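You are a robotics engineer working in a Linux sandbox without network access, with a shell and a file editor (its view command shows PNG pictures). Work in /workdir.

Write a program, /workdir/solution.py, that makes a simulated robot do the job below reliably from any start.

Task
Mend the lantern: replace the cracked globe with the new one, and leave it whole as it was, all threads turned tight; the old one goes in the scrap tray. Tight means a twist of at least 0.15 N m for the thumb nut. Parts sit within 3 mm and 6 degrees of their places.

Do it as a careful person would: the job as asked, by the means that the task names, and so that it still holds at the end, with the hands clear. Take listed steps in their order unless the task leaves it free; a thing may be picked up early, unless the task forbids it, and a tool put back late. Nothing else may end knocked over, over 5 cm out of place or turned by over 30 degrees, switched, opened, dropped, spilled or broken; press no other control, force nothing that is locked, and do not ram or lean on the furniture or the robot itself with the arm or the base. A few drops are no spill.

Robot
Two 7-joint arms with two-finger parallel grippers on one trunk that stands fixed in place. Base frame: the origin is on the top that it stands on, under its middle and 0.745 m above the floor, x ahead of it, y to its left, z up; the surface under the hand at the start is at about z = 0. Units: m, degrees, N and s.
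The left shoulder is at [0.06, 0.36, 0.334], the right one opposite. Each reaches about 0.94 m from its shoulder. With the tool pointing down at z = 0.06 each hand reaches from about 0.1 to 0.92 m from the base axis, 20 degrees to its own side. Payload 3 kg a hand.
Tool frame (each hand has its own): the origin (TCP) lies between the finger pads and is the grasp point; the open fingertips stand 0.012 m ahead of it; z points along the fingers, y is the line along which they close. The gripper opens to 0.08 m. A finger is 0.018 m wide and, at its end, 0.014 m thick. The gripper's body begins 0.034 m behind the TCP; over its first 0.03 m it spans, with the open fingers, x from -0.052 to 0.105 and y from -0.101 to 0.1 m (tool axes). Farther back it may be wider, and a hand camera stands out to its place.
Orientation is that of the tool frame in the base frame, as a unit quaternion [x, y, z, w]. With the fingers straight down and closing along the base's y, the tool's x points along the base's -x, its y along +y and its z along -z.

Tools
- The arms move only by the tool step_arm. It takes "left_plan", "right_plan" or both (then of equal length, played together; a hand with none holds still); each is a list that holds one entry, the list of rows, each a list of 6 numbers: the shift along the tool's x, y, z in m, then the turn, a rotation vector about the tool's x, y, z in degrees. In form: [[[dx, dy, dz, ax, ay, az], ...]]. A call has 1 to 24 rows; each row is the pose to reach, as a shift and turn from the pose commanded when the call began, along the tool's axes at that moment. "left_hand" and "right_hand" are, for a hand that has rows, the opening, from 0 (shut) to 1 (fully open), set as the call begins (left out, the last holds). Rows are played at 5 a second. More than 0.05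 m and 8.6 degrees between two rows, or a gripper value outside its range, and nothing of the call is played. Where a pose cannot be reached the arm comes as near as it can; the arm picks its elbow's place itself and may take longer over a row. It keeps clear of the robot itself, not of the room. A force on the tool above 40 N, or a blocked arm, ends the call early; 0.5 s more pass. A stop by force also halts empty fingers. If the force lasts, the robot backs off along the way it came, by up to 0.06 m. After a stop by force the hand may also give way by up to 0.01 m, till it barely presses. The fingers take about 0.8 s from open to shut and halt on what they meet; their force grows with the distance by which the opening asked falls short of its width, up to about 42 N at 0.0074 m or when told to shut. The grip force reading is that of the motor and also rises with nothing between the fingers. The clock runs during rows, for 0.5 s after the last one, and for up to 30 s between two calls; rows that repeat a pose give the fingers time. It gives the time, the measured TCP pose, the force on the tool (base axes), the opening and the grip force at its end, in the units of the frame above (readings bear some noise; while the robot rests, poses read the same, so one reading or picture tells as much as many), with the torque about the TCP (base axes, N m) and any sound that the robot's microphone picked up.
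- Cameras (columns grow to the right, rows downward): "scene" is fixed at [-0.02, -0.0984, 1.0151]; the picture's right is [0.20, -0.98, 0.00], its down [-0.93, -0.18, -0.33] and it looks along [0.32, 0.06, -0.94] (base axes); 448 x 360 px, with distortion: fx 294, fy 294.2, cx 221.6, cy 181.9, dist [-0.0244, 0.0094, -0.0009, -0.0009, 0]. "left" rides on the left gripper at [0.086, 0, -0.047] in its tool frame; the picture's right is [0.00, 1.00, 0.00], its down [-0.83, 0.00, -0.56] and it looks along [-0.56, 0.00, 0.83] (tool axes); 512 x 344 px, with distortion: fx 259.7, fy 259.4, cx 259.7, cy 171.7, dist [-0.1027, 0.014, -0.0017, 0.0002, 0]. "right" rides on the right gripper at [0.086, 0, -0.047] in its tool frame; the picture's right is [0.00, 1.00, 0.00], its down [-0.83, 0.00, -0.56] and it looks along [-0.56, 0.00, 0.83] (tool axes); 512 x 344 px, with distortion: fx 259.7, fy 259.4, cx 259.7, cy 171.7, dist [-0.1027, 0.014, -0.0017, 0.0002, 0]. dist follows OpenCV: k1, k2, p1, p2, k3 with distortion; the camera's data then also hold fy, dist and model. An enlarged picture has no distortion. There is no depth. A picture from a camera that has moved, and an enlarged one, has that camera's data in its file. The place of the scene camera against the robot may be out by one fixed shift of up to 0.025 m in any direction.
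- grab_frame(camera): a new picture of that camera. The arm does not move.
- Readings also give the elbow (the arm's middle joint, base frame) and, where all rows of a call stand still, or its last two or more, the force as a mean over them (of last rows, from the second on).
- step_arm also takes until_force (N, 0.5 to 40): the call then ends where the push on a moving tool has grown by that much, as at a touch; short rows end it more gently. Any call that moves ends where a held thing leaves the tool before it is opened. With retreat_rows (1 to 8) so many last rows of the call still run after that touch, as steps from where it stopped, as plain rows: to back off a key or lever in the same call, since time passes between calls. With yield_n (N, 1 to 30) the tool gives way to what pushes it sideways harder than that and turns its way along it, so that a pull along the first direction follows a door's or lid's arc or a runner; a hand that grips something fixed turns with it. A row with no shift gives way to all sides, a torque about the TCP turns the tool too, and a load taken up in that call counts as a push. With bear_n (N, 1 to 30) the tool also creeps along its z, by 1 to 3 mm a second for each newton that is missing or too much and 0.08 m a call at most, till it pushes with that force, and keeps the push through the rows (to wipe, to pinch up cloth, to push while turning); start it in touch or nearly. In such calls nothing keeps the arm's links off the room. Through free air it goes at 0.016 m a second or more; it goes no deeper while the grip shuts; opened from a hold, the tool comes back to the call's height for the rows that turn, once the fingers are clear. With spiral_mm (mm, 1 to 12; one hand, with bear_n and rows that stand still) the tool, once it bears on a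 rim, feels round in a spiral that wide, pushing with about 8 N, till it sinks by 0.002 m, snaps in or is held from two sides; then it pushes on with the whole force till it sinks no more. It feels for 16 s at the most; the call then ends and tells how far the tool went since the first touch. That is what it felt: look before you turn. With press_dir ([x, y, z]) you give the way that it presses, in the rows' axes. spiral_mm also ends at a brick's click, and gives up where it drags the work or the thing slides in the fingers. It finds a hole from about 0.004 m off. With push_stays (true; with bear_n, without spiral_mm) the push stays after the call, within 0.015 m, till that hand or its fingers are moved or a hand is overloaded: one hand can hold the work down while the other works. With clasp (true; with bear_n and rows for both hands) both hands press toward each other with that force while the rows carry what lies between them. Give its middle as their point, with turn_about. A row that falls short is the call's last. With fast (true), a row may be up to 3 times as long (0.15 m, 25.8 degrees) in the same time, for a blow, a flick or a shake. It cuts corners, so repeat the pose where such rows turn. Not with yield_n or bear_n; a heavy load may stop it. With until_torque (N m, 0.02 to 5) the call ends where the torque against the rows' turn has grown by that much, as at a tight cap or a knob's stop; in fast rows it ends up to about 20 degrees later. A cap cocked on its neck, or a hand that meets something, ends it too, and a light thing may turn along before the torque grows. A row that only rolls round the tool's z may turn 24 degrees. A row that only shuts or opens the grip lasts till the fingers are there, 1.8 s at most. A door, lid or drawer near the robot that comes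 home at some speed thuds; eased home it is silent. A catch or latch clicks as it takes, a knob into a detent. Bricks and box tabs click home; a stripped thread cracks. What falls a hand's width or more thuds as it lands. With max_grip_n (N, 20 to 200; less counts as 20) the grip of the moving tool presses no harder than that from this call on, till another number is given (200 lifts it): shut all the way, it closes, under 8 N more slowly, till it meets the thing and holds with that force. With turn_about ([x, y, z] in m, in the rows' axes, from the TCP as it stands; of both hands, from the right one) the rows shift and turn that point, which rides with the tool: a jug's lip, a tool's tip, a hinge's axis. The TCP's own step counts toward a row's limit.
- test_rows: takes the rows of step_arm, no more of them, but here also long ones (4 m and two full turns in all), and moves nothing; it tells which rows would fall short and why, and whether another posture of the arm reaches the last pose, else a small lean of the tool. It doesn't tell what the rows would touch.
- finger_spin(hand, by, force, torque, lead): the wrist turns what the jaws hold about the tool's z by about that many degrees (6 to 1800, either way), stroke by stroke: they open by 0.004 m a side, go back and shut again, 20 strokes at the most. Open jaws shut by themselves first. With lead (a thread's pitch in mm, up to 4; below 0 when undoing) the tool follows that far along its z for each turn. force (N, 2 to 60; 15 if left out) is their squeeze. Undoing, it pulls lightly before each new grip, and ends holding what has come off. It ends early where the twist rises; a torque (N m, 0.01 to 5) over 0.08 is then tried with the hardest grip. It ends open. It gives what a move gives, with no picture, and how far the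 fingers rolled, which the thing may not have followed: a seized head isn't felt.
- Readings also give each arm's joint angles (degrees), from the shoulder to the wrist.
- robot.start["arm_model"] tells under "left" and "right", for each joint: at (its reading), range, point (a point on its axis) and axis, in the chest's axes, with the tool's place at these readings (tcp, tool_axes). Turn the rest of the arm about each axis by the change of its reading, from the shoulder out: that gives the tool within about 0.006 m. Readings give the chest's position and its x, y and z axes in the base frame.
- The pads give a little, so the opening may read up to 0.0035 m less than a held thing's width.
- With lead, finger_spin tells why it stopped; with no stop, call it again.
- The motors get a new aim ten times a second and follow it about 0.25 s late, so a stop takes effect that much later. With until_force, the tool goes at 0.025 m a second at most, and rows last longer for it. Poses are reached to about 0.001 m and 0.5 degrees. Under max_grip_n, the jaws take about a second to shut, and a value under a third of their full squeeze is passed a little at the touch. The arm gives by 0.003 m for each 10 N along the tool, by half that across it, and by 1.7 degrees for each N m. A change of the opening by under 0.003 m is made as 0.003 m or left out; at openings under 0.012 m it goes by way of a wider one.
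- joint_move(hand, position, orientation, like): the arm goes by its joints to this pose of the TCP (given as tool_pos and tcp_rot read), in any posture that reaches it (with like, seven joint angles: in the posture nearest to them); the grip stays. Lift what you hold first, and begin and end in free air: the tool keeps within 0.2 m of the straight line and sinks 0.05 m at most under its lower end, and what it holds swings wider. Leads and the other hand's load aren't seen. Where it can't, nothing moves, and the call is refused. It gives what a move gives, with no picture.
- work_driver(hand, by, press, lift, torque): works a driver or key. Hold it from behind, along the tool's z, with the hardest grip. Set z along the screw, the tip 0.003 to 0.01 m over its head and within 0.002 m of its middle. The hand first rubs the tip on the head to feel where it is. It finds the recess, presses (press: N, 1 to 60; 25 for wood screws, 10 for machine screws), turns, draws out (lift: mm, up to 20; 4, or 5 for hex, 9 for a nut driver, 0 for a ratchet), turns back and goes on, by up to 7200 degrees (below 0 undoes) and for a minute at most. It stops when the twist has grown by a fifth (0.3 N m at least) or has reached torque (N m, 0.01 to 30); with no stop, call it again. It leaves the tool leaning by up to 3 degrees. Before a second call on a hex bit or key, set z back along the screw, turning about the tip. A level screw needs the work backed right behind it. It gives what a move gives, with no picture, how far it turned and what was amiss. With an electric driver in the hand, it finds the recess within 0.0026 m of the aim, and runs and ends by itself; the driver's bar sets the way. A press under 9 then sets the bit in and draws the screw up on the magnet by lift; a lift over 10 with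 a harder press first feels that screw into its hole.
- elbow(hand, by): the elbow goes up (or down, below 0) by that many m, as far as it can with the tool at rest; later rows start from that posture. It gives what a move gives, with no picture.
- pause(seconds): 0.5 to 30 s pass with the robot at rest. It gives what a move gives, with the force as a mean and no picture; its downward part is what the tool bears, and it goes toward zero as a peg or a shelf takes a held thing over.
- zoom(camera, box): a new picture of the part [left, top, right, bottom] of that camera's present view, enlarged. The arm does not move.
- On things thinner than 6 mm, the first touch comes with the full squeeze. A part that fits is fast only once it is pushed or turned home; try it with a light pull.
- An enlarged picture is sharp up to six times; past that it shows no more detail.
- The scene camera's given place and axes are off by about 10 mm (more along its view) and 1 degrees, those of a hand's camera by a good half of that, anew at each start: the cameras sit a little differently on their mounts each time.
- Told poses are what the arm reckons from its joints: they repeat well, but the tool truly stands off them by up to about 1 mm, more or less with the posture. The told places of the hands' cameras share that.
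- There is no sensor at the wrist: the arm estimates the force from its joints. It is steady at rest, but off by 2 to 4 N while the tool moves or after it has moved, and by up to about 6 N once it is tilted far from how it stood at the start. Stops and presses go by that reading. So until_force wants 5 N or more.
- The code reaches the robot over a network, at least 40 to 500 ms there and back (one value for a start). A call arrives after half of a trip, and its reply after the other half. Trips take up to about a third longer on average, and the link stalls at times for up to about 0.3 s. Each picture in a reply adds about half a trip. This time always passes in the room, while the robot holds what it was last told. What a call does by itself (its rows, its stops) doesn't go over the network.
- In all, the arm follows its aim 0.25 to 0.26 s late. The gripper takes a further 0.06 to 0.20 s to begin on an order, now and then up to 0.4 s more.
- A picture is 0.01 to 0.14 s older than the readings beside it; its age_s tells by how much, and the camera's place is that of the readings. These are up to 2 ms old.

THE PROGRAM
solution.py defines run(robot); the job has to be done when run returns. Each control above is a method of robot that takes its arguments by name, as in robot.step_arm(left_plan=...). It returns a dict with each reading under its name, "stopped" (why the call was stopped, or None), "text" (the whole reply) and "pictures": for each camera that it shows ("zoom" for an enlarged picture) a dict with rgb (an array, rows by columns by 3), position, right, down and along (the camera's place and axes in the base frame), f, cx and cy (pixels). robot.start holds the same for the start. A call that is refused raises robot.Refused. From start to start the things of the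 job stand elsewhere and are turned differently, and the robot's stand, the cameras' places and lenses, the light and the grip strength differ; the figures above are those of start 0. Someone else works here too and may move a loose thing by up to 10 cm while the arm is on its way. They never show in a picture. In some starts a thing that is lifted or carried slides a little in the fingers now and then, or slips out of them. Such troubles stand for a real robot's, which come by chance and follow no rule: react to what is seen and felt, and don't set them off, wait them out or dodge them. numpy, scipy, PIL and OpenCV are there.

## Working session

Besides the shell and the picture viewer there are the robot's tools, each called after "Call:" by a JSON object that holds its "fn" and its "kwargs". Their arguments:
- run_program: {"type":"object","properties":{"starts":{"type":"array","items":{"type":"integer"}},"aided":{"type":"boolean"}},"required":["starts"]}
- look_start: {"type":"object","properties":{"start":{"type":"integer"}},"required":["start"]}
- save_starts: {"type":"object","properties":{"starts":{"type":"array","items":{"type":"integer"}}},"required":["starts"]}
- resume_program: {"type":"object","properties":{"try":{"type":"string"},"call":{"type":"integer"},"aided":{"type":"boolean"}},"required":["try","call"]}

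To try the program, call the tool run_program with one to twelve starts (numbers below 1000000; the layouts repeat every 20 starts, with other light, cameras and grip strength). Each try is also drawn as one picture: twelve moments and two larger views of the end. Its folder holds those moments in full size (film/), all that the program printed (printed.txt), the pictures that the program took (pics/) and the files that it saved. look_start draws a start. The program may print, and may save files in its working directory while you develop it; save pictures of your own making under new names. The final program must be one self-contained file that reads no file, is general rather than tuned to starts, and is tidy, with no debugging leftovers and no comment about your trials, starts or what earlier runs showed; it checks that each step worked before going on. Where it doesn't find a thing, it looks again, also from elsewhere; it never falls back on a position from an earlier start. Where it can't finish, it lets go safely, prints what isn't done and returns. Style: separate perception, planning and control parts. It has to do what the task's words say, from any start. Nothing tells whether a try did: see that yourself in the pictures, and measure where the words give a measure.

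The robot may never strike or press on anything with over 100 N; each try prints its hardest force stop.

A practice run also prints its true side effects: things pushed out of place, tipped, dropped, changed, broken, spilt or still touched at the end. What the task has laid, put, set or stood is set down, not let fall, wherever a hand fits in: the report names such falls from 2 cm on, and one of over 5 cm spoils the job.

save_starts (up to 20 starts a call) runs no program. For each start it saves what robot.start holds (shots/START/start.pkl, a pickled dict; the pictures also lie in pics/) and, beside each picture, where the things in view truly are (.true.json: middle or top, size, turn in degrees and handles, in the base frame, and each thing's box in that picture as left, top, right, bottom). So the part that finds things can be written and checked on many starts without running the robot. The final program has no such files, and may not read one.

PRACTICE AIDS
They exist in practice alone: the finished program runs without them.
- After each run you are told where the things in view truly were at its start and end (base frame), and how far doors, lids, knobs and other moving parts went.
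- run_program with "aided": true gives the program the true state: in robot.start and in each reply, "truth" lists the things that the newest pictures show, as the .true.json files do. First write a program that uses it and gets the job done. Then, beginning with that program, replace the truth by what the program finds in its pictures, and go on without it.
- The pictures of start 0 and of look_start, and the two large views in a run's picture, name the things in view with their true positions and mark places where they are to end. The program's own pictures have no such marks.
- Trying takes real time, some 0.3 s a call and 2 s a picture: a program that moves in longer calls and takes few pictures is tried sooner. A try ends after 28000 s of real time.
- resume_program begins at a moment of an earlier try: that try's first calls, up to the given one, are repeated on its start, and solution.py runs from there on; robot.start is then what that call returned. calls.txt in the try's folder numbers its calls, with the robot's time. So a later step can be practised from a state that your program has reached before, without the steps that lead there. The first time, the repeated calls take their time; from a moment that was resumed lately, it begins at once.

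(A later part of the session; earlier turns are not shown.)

```bash
cd /workdir; ls; wc -l src/*.py dev/debug.py
```

```text
__pycache__
build.sh
dev
mont.py
montage.py
my
pics
runs
shots
solution.py
src
src_old
src_v1
start0
  113 src/00_head.py
  267 src/10_view.py
   85 src/12_shapes.py
  157 src/15_find.py
  107 src/20_plan.py
  185 src/30_arm.py
  673 src/40_job.py
   35 dev/debug.py
 1622 total
```

```bash
cd /workdir; cat src/00_head.py src/10_view.py
```

```text
"""Change the globe of a lantern with two arms and their hand cameras.

Parts: measures of the things, perception, planning, control, and the job itself.
Lengths are in metres and angles in degrees, in the robot's base frame.
"""
import itertools
import math
from typing import NamedTuple

import cv2
import numpy as np
from scipy import ndimage
from scipy.optimize import least_squares
from scipy.spatial.transform import Rotation

# ======================================================================================
# Measures of the things
# ======================================================================================

POSTS = (0.048, -0.048)             # where the two posts stand, along the lantern's x axis
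TANK_RADIUS, STUD_TOP = 0.06, 0.141
NUT_RADIUS, NUT_BORE, NUT_WHEEL, NUT_HEIGHT = 0.01253, 0.00325, 0.010, 0.014
NUT_TOP = 0.146                     # top of a tight nut
THREAD_PITCH, THREAD_LENGTH = 0.001, 0.006
TIGHT = 0.15                        # N m
DOME_RADIUS, KNOB_RADIUS, HOOD_HEIGHT, HOOD_TOP = 0.034, 0.0109, 0.041, 0.163
GLOBE_RADIUS, GLOBE_BORE, GLOBE_HEIGHT, GLOBE_TOP = 0.028, 0.0246, 0.075, 0.127
SCRAP_SIZE, SCRAP_RIM, TRAY_FLOOR = np.array([0.17, 0.15]), 0.03, 0.004

# A finger as blocks between cross sections: (tool z, half width, span outward from the pad).
FINGER_PARTS = [[(0.013, 0.010, (-0.0005, 0.011)), (-0.009, 0.011, (-0.0005, 0.017))],
                [(-0.007, 0.011, (0.003, 0.017)), (-0.034, 0.012, (0.008, 0.028))]]

FINGERTIP, PALM = 0.012, 0.034      # ahead of the TCP and behind it

UP = np.array([0.0, 0.0, 1.0])


class Trouble(Exception):
    """A step did not work."""


class Slip(Trouble):
    """A part has left the fingers."""


def at(xy, z):
    return np.array([xy[0], xy[1], z], float)


def heading(angle):
    return np.array([math.cos(math.radians(angle)), math.sin(math.radians(angle))])


def bearing(vector):
    return math.degrees(math.atan2(vector[1], vector[0]))


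def length(vector):
    return float(np.linalg.norm(vector))


def limited(vector, most):
    return vector * min(1.0, most / (length(vector) + 1e-12))


def wrap(angle, period=360.0):
    return (angle + period / 2) % period - period / 2


def rotation(vector):
    return Rotation.from_rotvec(vector, degrees=True).as_matrix()


def tool_axes(yaw, pitch=0.0):
    """Fingers down. At yaw 0 the camera rides on the -x side; pitch swings the fingers to that side."""
    return rotation([0, 0, yaw]) @ np.diag([-1.0, 1.0, -1.0]) @ rotation([0, pitch, 0])


class Pose(NamedTuple):
    position: np.ndarray
    axes: np.ndarray

    def __matmul__(self, other):
        return Pose(self.carry(other.position), self.axes @ other.axes)

    def carry(self, points):
        return self.position + np.asarray(points) @ self.axes.T

    def inverse(self):
        return Pose(-self.position @ self.axes, self.axes.T)

    def changed(self, change, frame):
        """Shifted along the axes of a frame, and turned about them."""
        return Pose(self.position + frame @ change[:3], rotation(frame @ change[3:]) @ self.axes)

    @property
    def yaw(self):
        return bearing(self.axes[:, 0])

    @property
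    def tilt(self):
        return math.degrees(math.acos(min(1.0, self.axes[2, 2])))


def upright(position, yaw=0.0):
    return Pose(np.array(position, float), rotation([0, 0, yaw]))


def circle(centre, radius):
    return centre + radius * np.array([at(heading(angle), 0) for angle in range(0, 360, 15)])



# ======================================================================================
# Perception
# ======================================================================================

class View:
    """One picture with the place of its camera, which rides on a tool (the carrier) whose fingers are gap apart."""

    def __init__(self, picture, carrier, mount, gap):
        self.rgb = np.asarray(picture["rgb"], np.float32)
        self.height, self.width = self.rgb.shape[:2]
        self.focal = np.array([picture["f"], picture.get("fy", picture["f"])], float)
        self.middle = np.array([picture["cx"], picture["cy"]], float)
        self.dist = np.array(picture.get("dist", np.zeros(5)), float)
        self.carrier = carrier
        self.smooth = cv2.GaussianBlur(self.rgb, (0, 0), 0.7)
        self.place(mount)
        self.clear = np.ones((self.height, self.width), np.uint8)
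        for side in (-1, 1):
            for part in FINGER_PARTS:
                corners = [[x * half, side * (gap / 2 + y), z] for z, half, ys in part for x in (-1, 1) for y in ys]
                self.block(carrier.carry(corners))

    def block(self, corners):
        """Leaves out the part of the picture that a convex thing covers."""
        cv2.fillConvexPoly(self.clear, cv2.convexHull(self.project(corners).round().astype(np.int32)), 0)

    def place(self, mount):
        self.origin, self.axes = self.carrier @ mount

    def project(self, points):
        local = (np.asarray(points) - self.origin) @ self.axes
        flat = np.clip(local[..., :2] / np.maximum(local[..., 2:], 1e-3), -1.7, 1.7)
        x, y = flat[..., 0], flat[..., 1]
        k1, k2, p1, p2, k3 = self.dist
        r2 = x * x + y * y
        gain = 1 + r2 * (k1 + r2 * (k2 + r2 * k3))
        bent = np.stack([x * gain + 2 * p1 * x * y + p2 * (r2 + 2 * x * x),
                         y * gain + p1 * (r2 + 2 * y * y) + 2 * p2 * x * y], -1)
        return self.middle + self.focal * bent

    def holds(self, pixels, margin=2):
        u, v = pixels[..., 0], pixels[..., 1]
        inside = (u > margin) & (u < self.width - 1 - margin) & (v > margin) & (v < self.height - 1 - margin)
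        return inside & (self.clear[np.where(inside, v, 0).astype(int), np.where(inside, u, 0).astype(int)] > 0)

    def sample(self, pixels, image=None):
        pixels = pixels.astype(np.float32)
        return cv2.remap(self.rgb if image is None else image, pixels[..., 0], pixels[..., 1],
                         cv2.INTER_LINEAR, borderMode=cv2.BORDER_REPLICATE)

    def pixel_size(self, point):
        return float((point - self.origin) @ self.axes[:, 2] / self.focal[0])


def edge_field(rgb, seen):
    """Edges as (cos, sin) of twice their normal's angle; the length is near 1 at clear edges of any contrast."""
    logs = cv2.GaussianBlur(np.log(rgb + 12), (0, 0), 0.9)
    gx, gy = cv2.Sobel(logs, cv2.CV_32F, 1, 0) / 8, cv2.Sobel(logs, cv2.CV_32F, 0, 1) / 8
    weight = cv2.erode(seen.astype(np.uint8), np.ones((5, 5), np.uint8)) / ((gx * gx + gy * gy).sum(-1) + 0.0015)
    return np.dstack([(gx * gx - gy * gy).sum(-1) * weight, (2 * gx * gy).sum(-1) * weight])


class Plan:
    """A view redrawn as from straight above, true to scale for all that lies at height z."""

    def __init__(self, view, xy, z, reach, cell):
        steps = np.arange(-round(reach / cell), round(reach / cell) + 1) * cell
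        self.cell = cell
        self.points = np.stack(np.broadcast_arrays(xy[0] + steps[None, :], xy[1] + steps[:, None], z), -1)
        pixels = view.project(self.points)
        blur = 0.4 * cell / max(view.pixel_size(at(xy, z)), 1e-5)
        self.rgb = view.sample(pixels, cv2.GaussianBlur(view.rgb, (0, 0), min(blur, 6)) if blur > 0.6 else None)
        self.seen = view.holds(pixels)
        self.edges = edge_field(self.rgb, self.seen)

    def ring_score(self, radius):
        """For each cell, how well edges follow a circle round it: about 0.8 for a whole clean one."""
        radius = radius / self.cell
        y, x = np.mgrid[-int(radius + 3):int(radius + 3) + 1, -int(radius + 3):int(radius + 3) + 1].astype(np.float32)
        distance = np.hypot(x, y) + 1e-6
        kernel = np.exp(-0.5 * ((distance - radius) / 0.7) ** 2)
        kernel /= kernel.sum() * distance ** 2
        return (cv2.filter2D(self.edges[..., 0], -1, kernel * (x * x - y * y), borderType=cv2.BORDER_CONSTANT)
                + cv2.filter2D(self.edges[..., 1], -1, kernel * 2 * x * y, borderType=cv2.BORDER_CONSTANT))

    def peaks(self, score, count=1, apart=0.01):
        """The best places of a score map, as (score, point)."""
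        size = 2 * int(apart / self.cell / 2) + 1
        rows, columns = np.nonzero(score >= ndimage.maximum_filter(score, max(size, 3)))
        order = np.argsort(-score[rows, columns])[:count]
        return [(float(score[rows[i], columns[i]]), self.points[rows[i], columns[i]].copy()) for i in order]


class Shape:
    """A rigid thing in its own frame.

    rings: level circular edges (x, z, radius), or arcs (x, z, radius, from, to).
    bodies: turned parts (x, [(z, radius), ...]), which hide what lies behind them and show their outlines.
    lines: straight edges (start, end).
    """

    def __init__(self, rings=(), bodies=(), lines=(), spacing=0.001):
        self.rings, self.profiles, points, tangents = list(rings), list(bodies), [], []
        for x, z, radius, *arc in rings:
            first, last = np.radians(arc or (0, 360))
            angles = np.linspace(first, last, round((last - first) * np.clip(radius / spacing, 4, 20)), endpoint=False)
            points.append(np.c_[x + radius * np.cos(angles), radius * np.sin(angles), 0 * angles + z])
            tangents.append(np.c_[-np.sin(angles), np.cos(angles), 0 * angles])
        for start, end in np.array(lines):
            points.append(np.linspace(start, end, round(length(end - start) / spacing)))
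            tangents.append(0 * points[-1] + (end - start) / length(end - start))
        self.points, self.tangents = np.concatenate(points), np.concatenate(tangents)
        self.bodies = [(np.array([x, 0, 0]), *np.array(profile).T) for x, profile in bodies]
        self.spacing = spacing

    def outline(self, eye):
        """Points and tangents of the edges that an eye at this place faces."""
        points, tangents = [self.points], [self.tangents]
        for foot, heights, radii in self.bodies:
            z = np.arange(heights[0] + self.spacing, heights[-1] - self.spacing / 2, self.spacing)
            radius = np.interp(z, heights, radii)
            slope = (np.interp(z + 1e-5, heights, radii) - radius) / 1e-5
            cosine = (radius + slope * (eye[2] - z)) / (length((eye - foot)[:2]) + 1e-9)
            z, radius, slope, cosine = (values[np.abs(cosine) < 0.95] for values in (z, radius, slope, cosine))
            for side in (-1, 1):
                angles = math.radians(bearing(eye - foot)) + side * np.arccos(cosine)
                points.append(foot + np.c_[radius * np.cos(angles), radius * np.sin(angles), z])
                along = np.cross(np.c_[np.cos(angles), np.sin(angles), -slope], eye - points[-1])
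                tangents.append(along / np.linalg.norm(along, axis=1, keepdims=True))
        return np.concatenate(points), np.concatenate(tangents)

    def hides(self, points, eye, margin=-0.0004):
        """Which of the points lie behind one of the bodies."""
        hidden = np.zeros(len(points), bool)
        for foot, heights, radii in self.bodies:
            z = np.linspace(heights[0] + 0.0003, heights[-1] - 0.0003, 3 + round((heights[-1] - heights[0]) / 0.003))
            part = (z - points[:, 2:]) / (eye[2] - points[:, 2:])
            crossing = (points - foot)[:, None, :2] + part[..., None] * (eye - points)[:, None, :2]
            hidden |= ((np.linalg.norm(crossing, axis=-1) < np.interp(z, heights, radii) + margin) & (part > 0)).any(1)
        return hidden


class Sighting:
    """A shape's pose, fitted to the edges in one view.

    spread: how far the pose may be out, as shifts along and turns about the axes of frame.
    covers: things (shape, pose in this shape's frame) that hide parts of it.
    """

    def __init__(self, view, shape, pose, spread, frame=np.eye(3), covers=()):
        self.view, self.shape, self.pose, self.frame, self.covers = view, shape, pose, frame, covers
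        self.spread, self.support = np.array(spread, float), 0.0

    @property
    def position(self):
        return self.pose.position

    @property
    def good(self):
        return self.support > 0.55

    def outline(self, pose):
        """The points of the shape's visible edges, in its own frame, with their normals in the picture."""
        eye = pose.inverse().carry(self.view.origin)
        points, tangents = self.shape.outline(eye)
        hidden = self.shape.hides(points, eye)
        for shape, place in self.covers:
            inverse = place.inverse()
            hidden |= shape.hides(inverse.carry(points), inverse.carry(eye), 0.0012)
        points, tangents = points[~hidden], tangents[~hidden]
        along = self.view.project(pose.carry(points + 1e-4 * tangents)) - self.view.project(pose.carry(points))
        return points, along[:, ::-1] * [1, -1] / (np.linalg.norm(along, axis=1, keepdims=True) + 1e-9)

    def search(self, reach, steps):
        """Tries all changes of the pose on a grid, and keeps the one whose outline lies best on edges."""
        view = self.view
        ranges = [step * np.arange(-round(far / step), round(far / step) + 1) for far, step in zip(reach, steps)]
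        shifts = np.array(list(itertools.product(*ranges[:3]))) @ self.frame.T
        blur = max(0.5, 0.35 * steps[0] / view.pixel_size(self.position))
        field = cv2.GaussianBlur(edge_field(view.rgb, view.clear), (0, 0), blur)
        field[[0, -1]] = field[:, [0, -1]] = 0
        found = []
        for turn in itertools.product(*ranges[3:]):
            pose = self.pose.changed(np.r_[0, 0, 0, turn], self.frame)
            points, normals = self.outline(pose)
            every = 1 + len(points) // 200
            points, (nx, ny) = points[::every], normals[::every].T
            edges = view.sample(view.project(pose.carry(points) + shifts[:, None]), field)
            scores = (edges * np.c_[nx * nx - ny * ny, 2 * nx * ny]).sum(-1).mean(-1)
            found.append((scores.max(), Pose(pose.position + shifts[scores.argmax()], pose.axes)))
        self.pose = max(found, key=lambda item: item[0])[1]
        return self

    def match(self, span):
        """Pairs each point of the outline with the best edge within span pixels. Returns how many are in view."""
        points, normals = self.outline(self.pose)
        pixels = self.view.project(self.pose.carry(points))
        seen = self.view.holds(pixels, span + 1)
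        if seen.sum() < 20:
            self.points, self.normals, self.edges = points[:0], normals[:0], pixels[:0]
            return 0
        points, normals, pixels = points[seen], normals[seen], pixels[seen]
        steps = np.arange(-span - 1.5, span + 1.51, 0.25)
        profile = self.view.sample(pixels[:, None] + normals[:, None] * steps[None, :, None], self.view.smooth)
        slope = 4 * np.linalg.norm(ndimage.gaussian_filter1d(profile, 2.0, axis=1, order=1, mode="nearest"), axis=-1)
        slope, steps = slope[:, 6:-6], steps[6:-6]
        before, peak, after = slope[:, :-2], slope[:, 1:-1], slope[:, 2:]
        merit = peak * ((peak > before) & (peak >= after) & (peak > 1.5)) * np.exp(-(steps[1:-1] / span) ** 2)
        best = np.arange(len(points)), merit.argmax(1)
        shift = steps[1:-1][best[1]] + 0.125 * (before - after)[best] / np.minimum((before - 2 * peak + after)[best], -1e-6)
        found = merit[best] > 0
        self.points, self.normals, self.edges = points[found], normals[found], (pixels + normals * shift[:, None])[found]
        return len(points)

    def errors(self, pose):
        """By how many pixels the outline misses its edges at a pose."""
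        return ((self.view.project(pose.carry(self.points)) - self.edges) * self.normals).sum(1)

    def fit(self, spans=(4, 2.5, 1.5)):
        start, change, self.support = self.pose, np.zeros(6), 0.0
        for span in spans:
            count = self.match(span)
            if len(self.points) < 20:
                return self
            for _ in range(4):
                errors = self.errors(start.changed(change * self.spread, self.frame))
                slopes = np.stack([self.errors(start.changed((change + nudge) * self.spread, self.frame)) - errors
                                   for nudge in 0.01 * np.eye(6)], 1) / 0.01
                weighted = slopes.T / (1 + (errors / (0.2 * span)) ** 2)
                change -= np.linalg.solve(weighted @ slopes + np.eye(6), weighted @ errors + change)
            self.pose = start.changed(change * self.spread, self.frame)
        self.support = float(np.sum(np.abs(self.errors(self.pose)) < 0.7) / count)
        return self


class Mount:
    """How a hand camera truly sits on its tool."""

    SPREAD = np.array([0.006, 0.006, 0.01, 0.6, 0.6, 0.6])

    def __init__(self, told):
        self.told, self.error, self.proven = told, np.zeros(6), False

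    def pose(self, error=None):
        return self.told.changed(self.error if error is None else error, self.told.axes)

    def learn(self, sightings, guess):
        """Fits the mount to sightings of a thing that stands on the table. Returns its pose and the worst view's misfit."""
        spread = np.r_[self.SPREAD, 0.05, 0.05, 0.0001, 0.02, 0.02, 5.0]

        def misses(p):
            pose, result = guess.changed(p[6:], np.eye(3)), []
            for sighting in sightings:
                sighting.view.place(self.pose(p[:6]))
                result.append(sighting.errors(pose) * sighting.view.pixel_size(pose.position))
            return result

        def cost(p, softness):
            return np.r_[softness * np.arcsinh(np.concatenate(misses(p * spread)) / softness) / 0.001, p]

        values = np.r_[self.error, np.zeros(6)] / spread
        for softness in (0.003, 0.0003):
            values = least_squares(cost, values, args=(softness,), max_nfev=20).x
        values *= spread
        self.error = values[:6]
        return guess.changed(values[6:], np.eye(3)), max(float(np.median(np.abs(errors))) for errors in misses(values))
```

```bash
cd /workdir; cat src/12_shapes.py src/15_find.py
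```

```text
# A part's shape has its origin in the middle of its top, the base's in the middle of its foot.
NUT_FACE = Shape(rings=[(0, 0, NUT_RADIUS), (0, 0, NUT_BORE)], spacing=0.00065)
NUT_SHAPE = Shape(rings=NUT_FACE.rings + [(0, -NUT_WHEEL, NUT_RADIUS)],
                  bodies=[(0, [(-NUT_WHEEL, NUT_RADIUS), (0, NUT_RADIUS)])], spacing=0.00065)
GLOBE_SHAPE = Shape(rings=[(0, 0, GLOBE_BORE), (0, -0.001, GLOBE_RADIUS), (0, 0.001 - GLOBE_HEIGHT, GLOBE_RADIUS)],
                    bodies=[(0, [(0.001 - GLOBE_HEIGHT, GLOBE_RADIUS), (-0.001, GLOBE_RADIUS)])], spacing=0.0015)
HOOD_SHAPE = Shape(
    rings=[(x, z, 0.011, outward - 130, outward + 130) for x, outward in zip(POSTS, (0, 180)) for z in (-0.031, -0.036)]
    + [(x, -0.031, 0.0036) for x in POSTS] + [(0, -0.036, DOME_RADIUS, first, first + 140) for first in (20, 200)]
    + [(0, -0.002, KNOB_RADIUS), (0, 0, 0.009)],
    bodies=[(0, [(0.0203 * math.sin(angle) - 0.036, DOME_RADIUS * math.cos(angle)) for angle in np.linspace(0, 1.2, 9)]),
            (0, [(-0.017, KNOB_RADIUS), (-0.002, KNOB_RADIUS), (0, 0.009)])]
    + [(x, [(-0.036, 0.011), (-0.031, 0.011)]) for x in POSTS],
    lines=[((x * 0.034, y, -0.031), (x * 0.04, y, -0.031)) for x in (-1, 1) for y in (-0.0089, 0.0089)])
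BASE_SHAPE = Shape(
    rings=[(0, 0.0592, 0.033), (0, 0.0592, 0.0303), (0, 0.0473, 0.0595)]
    + [(x, z, radius) for x in POSTS for z, radius in ((0.127, 0.0059), (STUD_TOP, 0.002))],
    bodies=[(x, [(low, radius), (high, radius)]) for x in POSTS for low, high, radius in ((0.056, 0.127, 0.0059), (0.127, 0.1385, 0.003))])


class Kind(NamedTuple):
    """What parts of one kind share."""
    shape: Shape
    height: float
    radius: float       # of its footprint
    width: float        # between the fingers that hold it
    grip: float         # TCP over its top when it is held
    opening: float
    squeeze: float      # N
    hover: float        # over its place on the lantern while it is lined up
    round: bool


NUT = Kind(NUT_SHAPE, NUT_HEIGHT, NUT_RADIUS, 0.024, 0.001, 0.036, 200, 0.016, True)
HOOD = Kind(HOOD_SHAPE, HOOD_HEIGHT, 0.059, 0.021, -0.003, 0.04, 200, 0.03, False)
GLOBE = Kind(GLOBE_SHAPE, GLOBE_HEIGHT, GLOBE_RADIUS, 0.056, -0.011, 0.074, 20, 0.02, True)


class Part:
    """A part of the lantern, with what is known of it."""

    def __init__(self, name, kind, material, x, top):
        self.name, self.kind, self.shape, self.material = name, kind, kind.shape, material
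        self.seat = np.array([x, 0, top])   # its top's place on the lantern
        self.rise = 0.0                     # of a nut, up its thread
        self.pose = None                    # where it stands while it is loose
        self.in_hand = None                 # its pose in the tool's frame while it is held
        self.yaw = None                     # of the tool that set it down

    def hull(self, pose, margin=0.003):
        """Points round all of it."""
        return pose.carry(np.concatenate([circle(-UP * z, self.kind.radius + margin) for z in (-0.002, self.kind.height + 0.002)]))


class Lantern:
    """The base, with the parts that are on it."""

    name = "lantern"

    def __init__(self, parts):
        self.pose, self.parts = None, list(parts)

    def place(self, part):
        return self.pose @ upright(part.seat + UP * part.rise)

    def posts(self):
        return self.pose.carry([[x, 0, STUD_TOP] for x in POSTS])

    @property
    def shape(self):
        """The base and its nuts; the other parts have play, and count as covers."""
        rings, bodies = list(BASE_SHAPE.rings), list(BASE_SHAPE.profiles)
        for part in self.parts:
            if part.kind is NUT:
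                x, top = part.seat[0], part.seat[2] + part.rise
                rings += [(x, top + z, radius) for _, z, radius in NUT_SHAPE.rings]
                bodies.append((x, [(top - NUT_WHEEL, NUT_RADIUS), (top, NUT_RADIUS)]))
        return Shape(rings, bodies)

    @property
    def covers(self):
        """The shapes that hide parts of the base, with their poses in its frame."""
        return [(part.shape, upright(part.seat)) for part in self.parts if part.kind is not NUT]


def ramp(values, zero, one):
    return np.clip((values - zero) / (one - zero), 0, 1)


def table_colour(views):
    """The colour of the table's wood, which fills most of what a camera sees near the robot."""
    plans = [Plan(view, view.origin, 0.0, 0.2, 0.005) for view in views]
    logs = np.log(np.concatenate([plan.rgb[plan.seen] for plan in plans]) + 6)
    warmth = logs[:, 0] - logs[:, 2]
    return np.median(logs[warmth > np.median(warmth)], 0)


def materials(rgb, wood):
    """For each pixel, from 0 to 1, how much it looks like each material. Colours count against the wood's."""
    logs = np.log(cv2.GaussianBlur(rgb, (0, 0), 0.8) + 6) - wood.astype(np.float32)
    warm, green, light = logs[..., 0] - logs[..., 2], logs[..., 1] - logs[..., 0], logs.mean(-1)
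    paint = ramp(green, 0.27, 0.38)
    grey, dark = ramp(warm, -0.2, -0.31) * (1 - paint), ramp(light, -0.35, -0.6)
    return {"paint": paint, "brass": ramp(warm, 0.25, 0.5), "grey": grey, "black": grey * dark, "white": grey * (1 - dark),
            "floor": ramp(warm, -0.34, -0.26) * ramp(warm, 0.3, 0.2) * ramp(light, -0.95, -0.75) * (1 - paint)}


class Survey:
    """What several views from above show of the table, on one grid."""

    CELL = 0.004

    def __init__(self, views, wood):
        self.views, self.materials = views, [materials(view.rgb, wood) for view in views]
        self.grid = np.stack(np.meshgrid(np.arange(-0.05, 0.7, self.CELL), np.arange(-0.72, 0.72, self.CELL)), -1)

    def layers(self, material, z):
        """For each view: the material that lies behind each cell at height z, and whether the cell is in view."""
        points = np.dstack([self.grid, np.full(self.grid.shape[:2], z)])
        for view, found in zip(self.views, self.materials):
            pixels = view.project(points)
            seen = view.holds(pixels).astype(np.float32)
            yield view.sample(pixels, found[material]) * seen, seen

    def share(self, material, z, outer, inner=0.0):
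        """The material's share of a disc or ring round each cell, as a mean over the views."""
        steps = np.arange(-round(outer / self.CELL), round(outer / self.CELL) + 1) * self.CELL
        distance = np.hypot(steps[:, None], steps[None, :])
        kernel = ((distance <= outer) & (distance >= inner)).astype(np.float32)
        amount, seen = map(sum, zip(*self.layers(material, z)))
        return cv2.filter2D(amount, -1, kernel) / np.maximum(cv2.filter2D(seen, -1, kernel), kernel.sum())

    def best(self, score, least, apart=0.06, count=3):
        rows, columns = np.nonzero((score >= ndimage.maximum_filter(score, int(2 * apart / self.CELL))) & (score > least))
        order = np.argsort(-score[rows, columns])[:count]
        debug_scores(score[rows, columns][order])  # DEBUG
        return [self.grid[rows[i], columns[i]] for i in order]

    def nearest(self, xy):
        return min(self.views, key=lambda view: length(view.origin[:2] - xy))

    def lanterns(self):
        """Likely places of the lantern, the best first: a green disc with bare table round it."""
        return self.best(self.share("paint", 0.04, TANK_RADIUS) * self.share("floor", 0.04, 0.095, 0.07), 0.1)

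    def white_globes(self):
        """Likely places of an upright white globe: a white column with a round rim on top."""
        white = np.minimum(self.share("white", 0.07, GLOBE_RADIUS), self.share("white", 0.035, GLOBE_RADIUS))
        found = []
        for xy in self.best(white * self.share("floor", 0.05, 0.06, 0.042), 0.1, count=6):
            top = at(xy, GLOBE_HEIGHT)
            plan = Plan(self.nearest(xy), xy, GLOBE_HEIGHT, 0.055, 0.001)
            rim = [np.minimum(plan.ring_score(k * GLOBE_RADIUS), plan.ring_score(k * GLOBE_BORE)) for k in (0.96, 1, 1.04)]
            found += plan.peaks(np.max(rim, 0) * (np.linalg.norm(plan.points - top, axis=-1) < 0.02))
        return [point[:2] for score, point in sorted(found, key=lambda item: -item[0]) if score > 0.6]

    def scrap_tray(self):
        """The black tray's middle and the bearing of its long side, or None."""
        amount, seen = map(sum, zip(*self.layers("black", SCRAP_RIM * 0.7)))
        black = (amount > 0.5 * np.maximum(seen, 1)).astype(np.uint8)
        black = cv2.morphologyEx(black, cv2.MORPH_OPEN, np.ones((3, 3), np.uint8))
        found = []
        for outline in cv2.findContours(black, cv2.RETR_EXTERNAL, cv2.CHAIN_APPROX_SIMPLE)[0]:
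            middle, sides, angle = cv2.minAreaRect(outline)
            misfit = np.abs(np.sort(sides)[::-1] * self.CELL - SCRAP_SIZE).max()
            if misfit < 0.03 and cv2.contourArea(cv2.convexHull(outline)) > 0.75 * sides[0] * sides[1]:
                found.append((misfit, self.grid[0, 0] + self.CELL * np.array(middle), angle + 90 * (sides[1] > sides[0])))
        return min(found, key=lambda item: item[0])[1:] if found else None

    def blobs(self, material, z, radius):
        """Likely places of a small thing of one material."""
        return self.best(self.share(material, z, radius) * (1 - self.share(material, z, 3.2 * radius, 2.4 * radius)), 0.3, 0.03, 6)

    def stand_room(self):
        """For each cell, how far off the foot of the nearest large white thing is, such as the leaflet's stand."""
        amount, seen = map(sum, zip(*self.layers("white", 0.0)))
        white = ndimage.binary_closing(amount > 0.5 * np.maximum(seen, 1), iterations=2)
        white = ndimage.binary_opening(ndimage.binary_fill_holes(white), iterations=2).astype(np.uint8)
        free = np.ones_like(white)
        for outline in cv2.findContours(white, cv2.RETR_EXTERNAL, cv2.CHAIN_APPROX_SIMPLE)[0]:
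            if cv2.contourArea(outline) * self.CELL ** 2 > 0.015:
                cv2.fillConvexPoly(free, cv2.convexHull(outline), 0)
        return self.CELL * ndimage.distance_transform_edt(free)

    def even_room(self):
        """For each cell, how far the bare and even surface reaches round it."""
        points = np.dstack([self.grid, np.zeros(self.grid.shape[:2])])
        even, nearness = np.zeros(points.shape[:2], bool), np.full(points.shape[:2], np.inf)
        for view, found in zip(self.views, self.materials):
            pixels, distance = view.project(points), np.linalg.norm(points - view.origin, axis=-1)
            better = view.holds(pixels) & (distance < nearness)
            bare = (view.sample(pixels, unevenness(view)) < 1) & (view.sample(pixels, found["floor"]) > 0.5)
            even[better], nearness[better] = bare[better], distance[better]
        return self.CELL * ndimage.distance_transform_edt(even)

    def read(self, image, xy):
        """A map's values at places on the table."""
        cells = np.round((np.asarray(xy) - self.grid[0, 0]) / self.CELL).astype(int)
        return image[np.clip(cells[..., 1], 0, image.shape[0] - 1), np.clip(cells[..., 0], 0, image.shape[1] - 1)]


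def unevenness(view):
    """Above 1 at the edges of things on the table, below 1 for wood grain and soft shadows."""
    millimetre = 0.001 / view.pixel_size(view.origin + view.axes[:, 2] * view.origin[2])
    light = np.log(view.rgb.mean(-1) + 6)
    return np.abs(cv2.GaussianBlur(light, (0, 0), 2.7 * millimetre) - cv2.GaussianBlur(light, (0, 0), 8 * millimetre)) / 0.04


def share_of(view, wood, material, centre, radius):
    """A material's share of what the view shows of a level disc; None where it shows less than half of it."""
    plan = Plan(view, centre, centre[2], radius, 0.002)
    disc = np.linalg.norm(plan.points - centre, axis=-1) <= radius
    seen = disc & plan.seen
    return float(materials(plan.rgb, wood)[material][seen].mean()) if seen.sum() > 0.5 * disc.sum() else None


def sight(view, shape, guess, reach, rise=0.0, turn=0.0, lean=0.15, covers=()):
    """Finds a thing at rest whose place may be out by reach, its height by rise and its yaw by turn."""
    sighting = Sighting(view, shape, guess, (0.003, 0.003, max(rise, 0.0004), lean, lean, 3.0 if turn else 0.0), covers=covers)
    finest = max(1.5 * view.pixel_size(guess.position), 0.0006)
    while True:
        step = max(finest, reach / 10)
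        angle = math.degrees(step / POSTS[0])
        sighting.search((reach, reach, rise, 0, 0, turn), (step, step, 2.5 * step, 1, 1, angle))
        if step == finest:
            return sighting.fit()
        reach, rise, turn = 1.5 * step, min(rise, 2.5 * step), min(turn, 1.5 * angle)


def sight_held(view, part):
    """Finds a part between the fingers; it may have slid, turned, and swung about the line along which they close."""
    spin = 0 if part.kind.round else 1
    spread, steps = (0.002, 0.0005, 0.003, 0.3, 3.0, 3.0 * spin), (0.001, 1, 0.0007, 1, 1.5, 1.5)
    found = []
    for searches in ([], [(0, 0, 0.014, 0, 0, 24 * spin)], [(0.006, 0, 0.01, 0, 12, 0), (0.002, 0, 0.002, 0, 0, 12 * spin)]):
        sighting = Sighting(view, part.shape, view.carrier @ part.in_hand, spread, view.carrier.axes)
        for reach in searches:
            sighting.search(reach, steps)
        found.append((sighting.fit().support - 0.03 * len(searches), sighting))
    return max(found, key=lambda item: item[0])[1]
```

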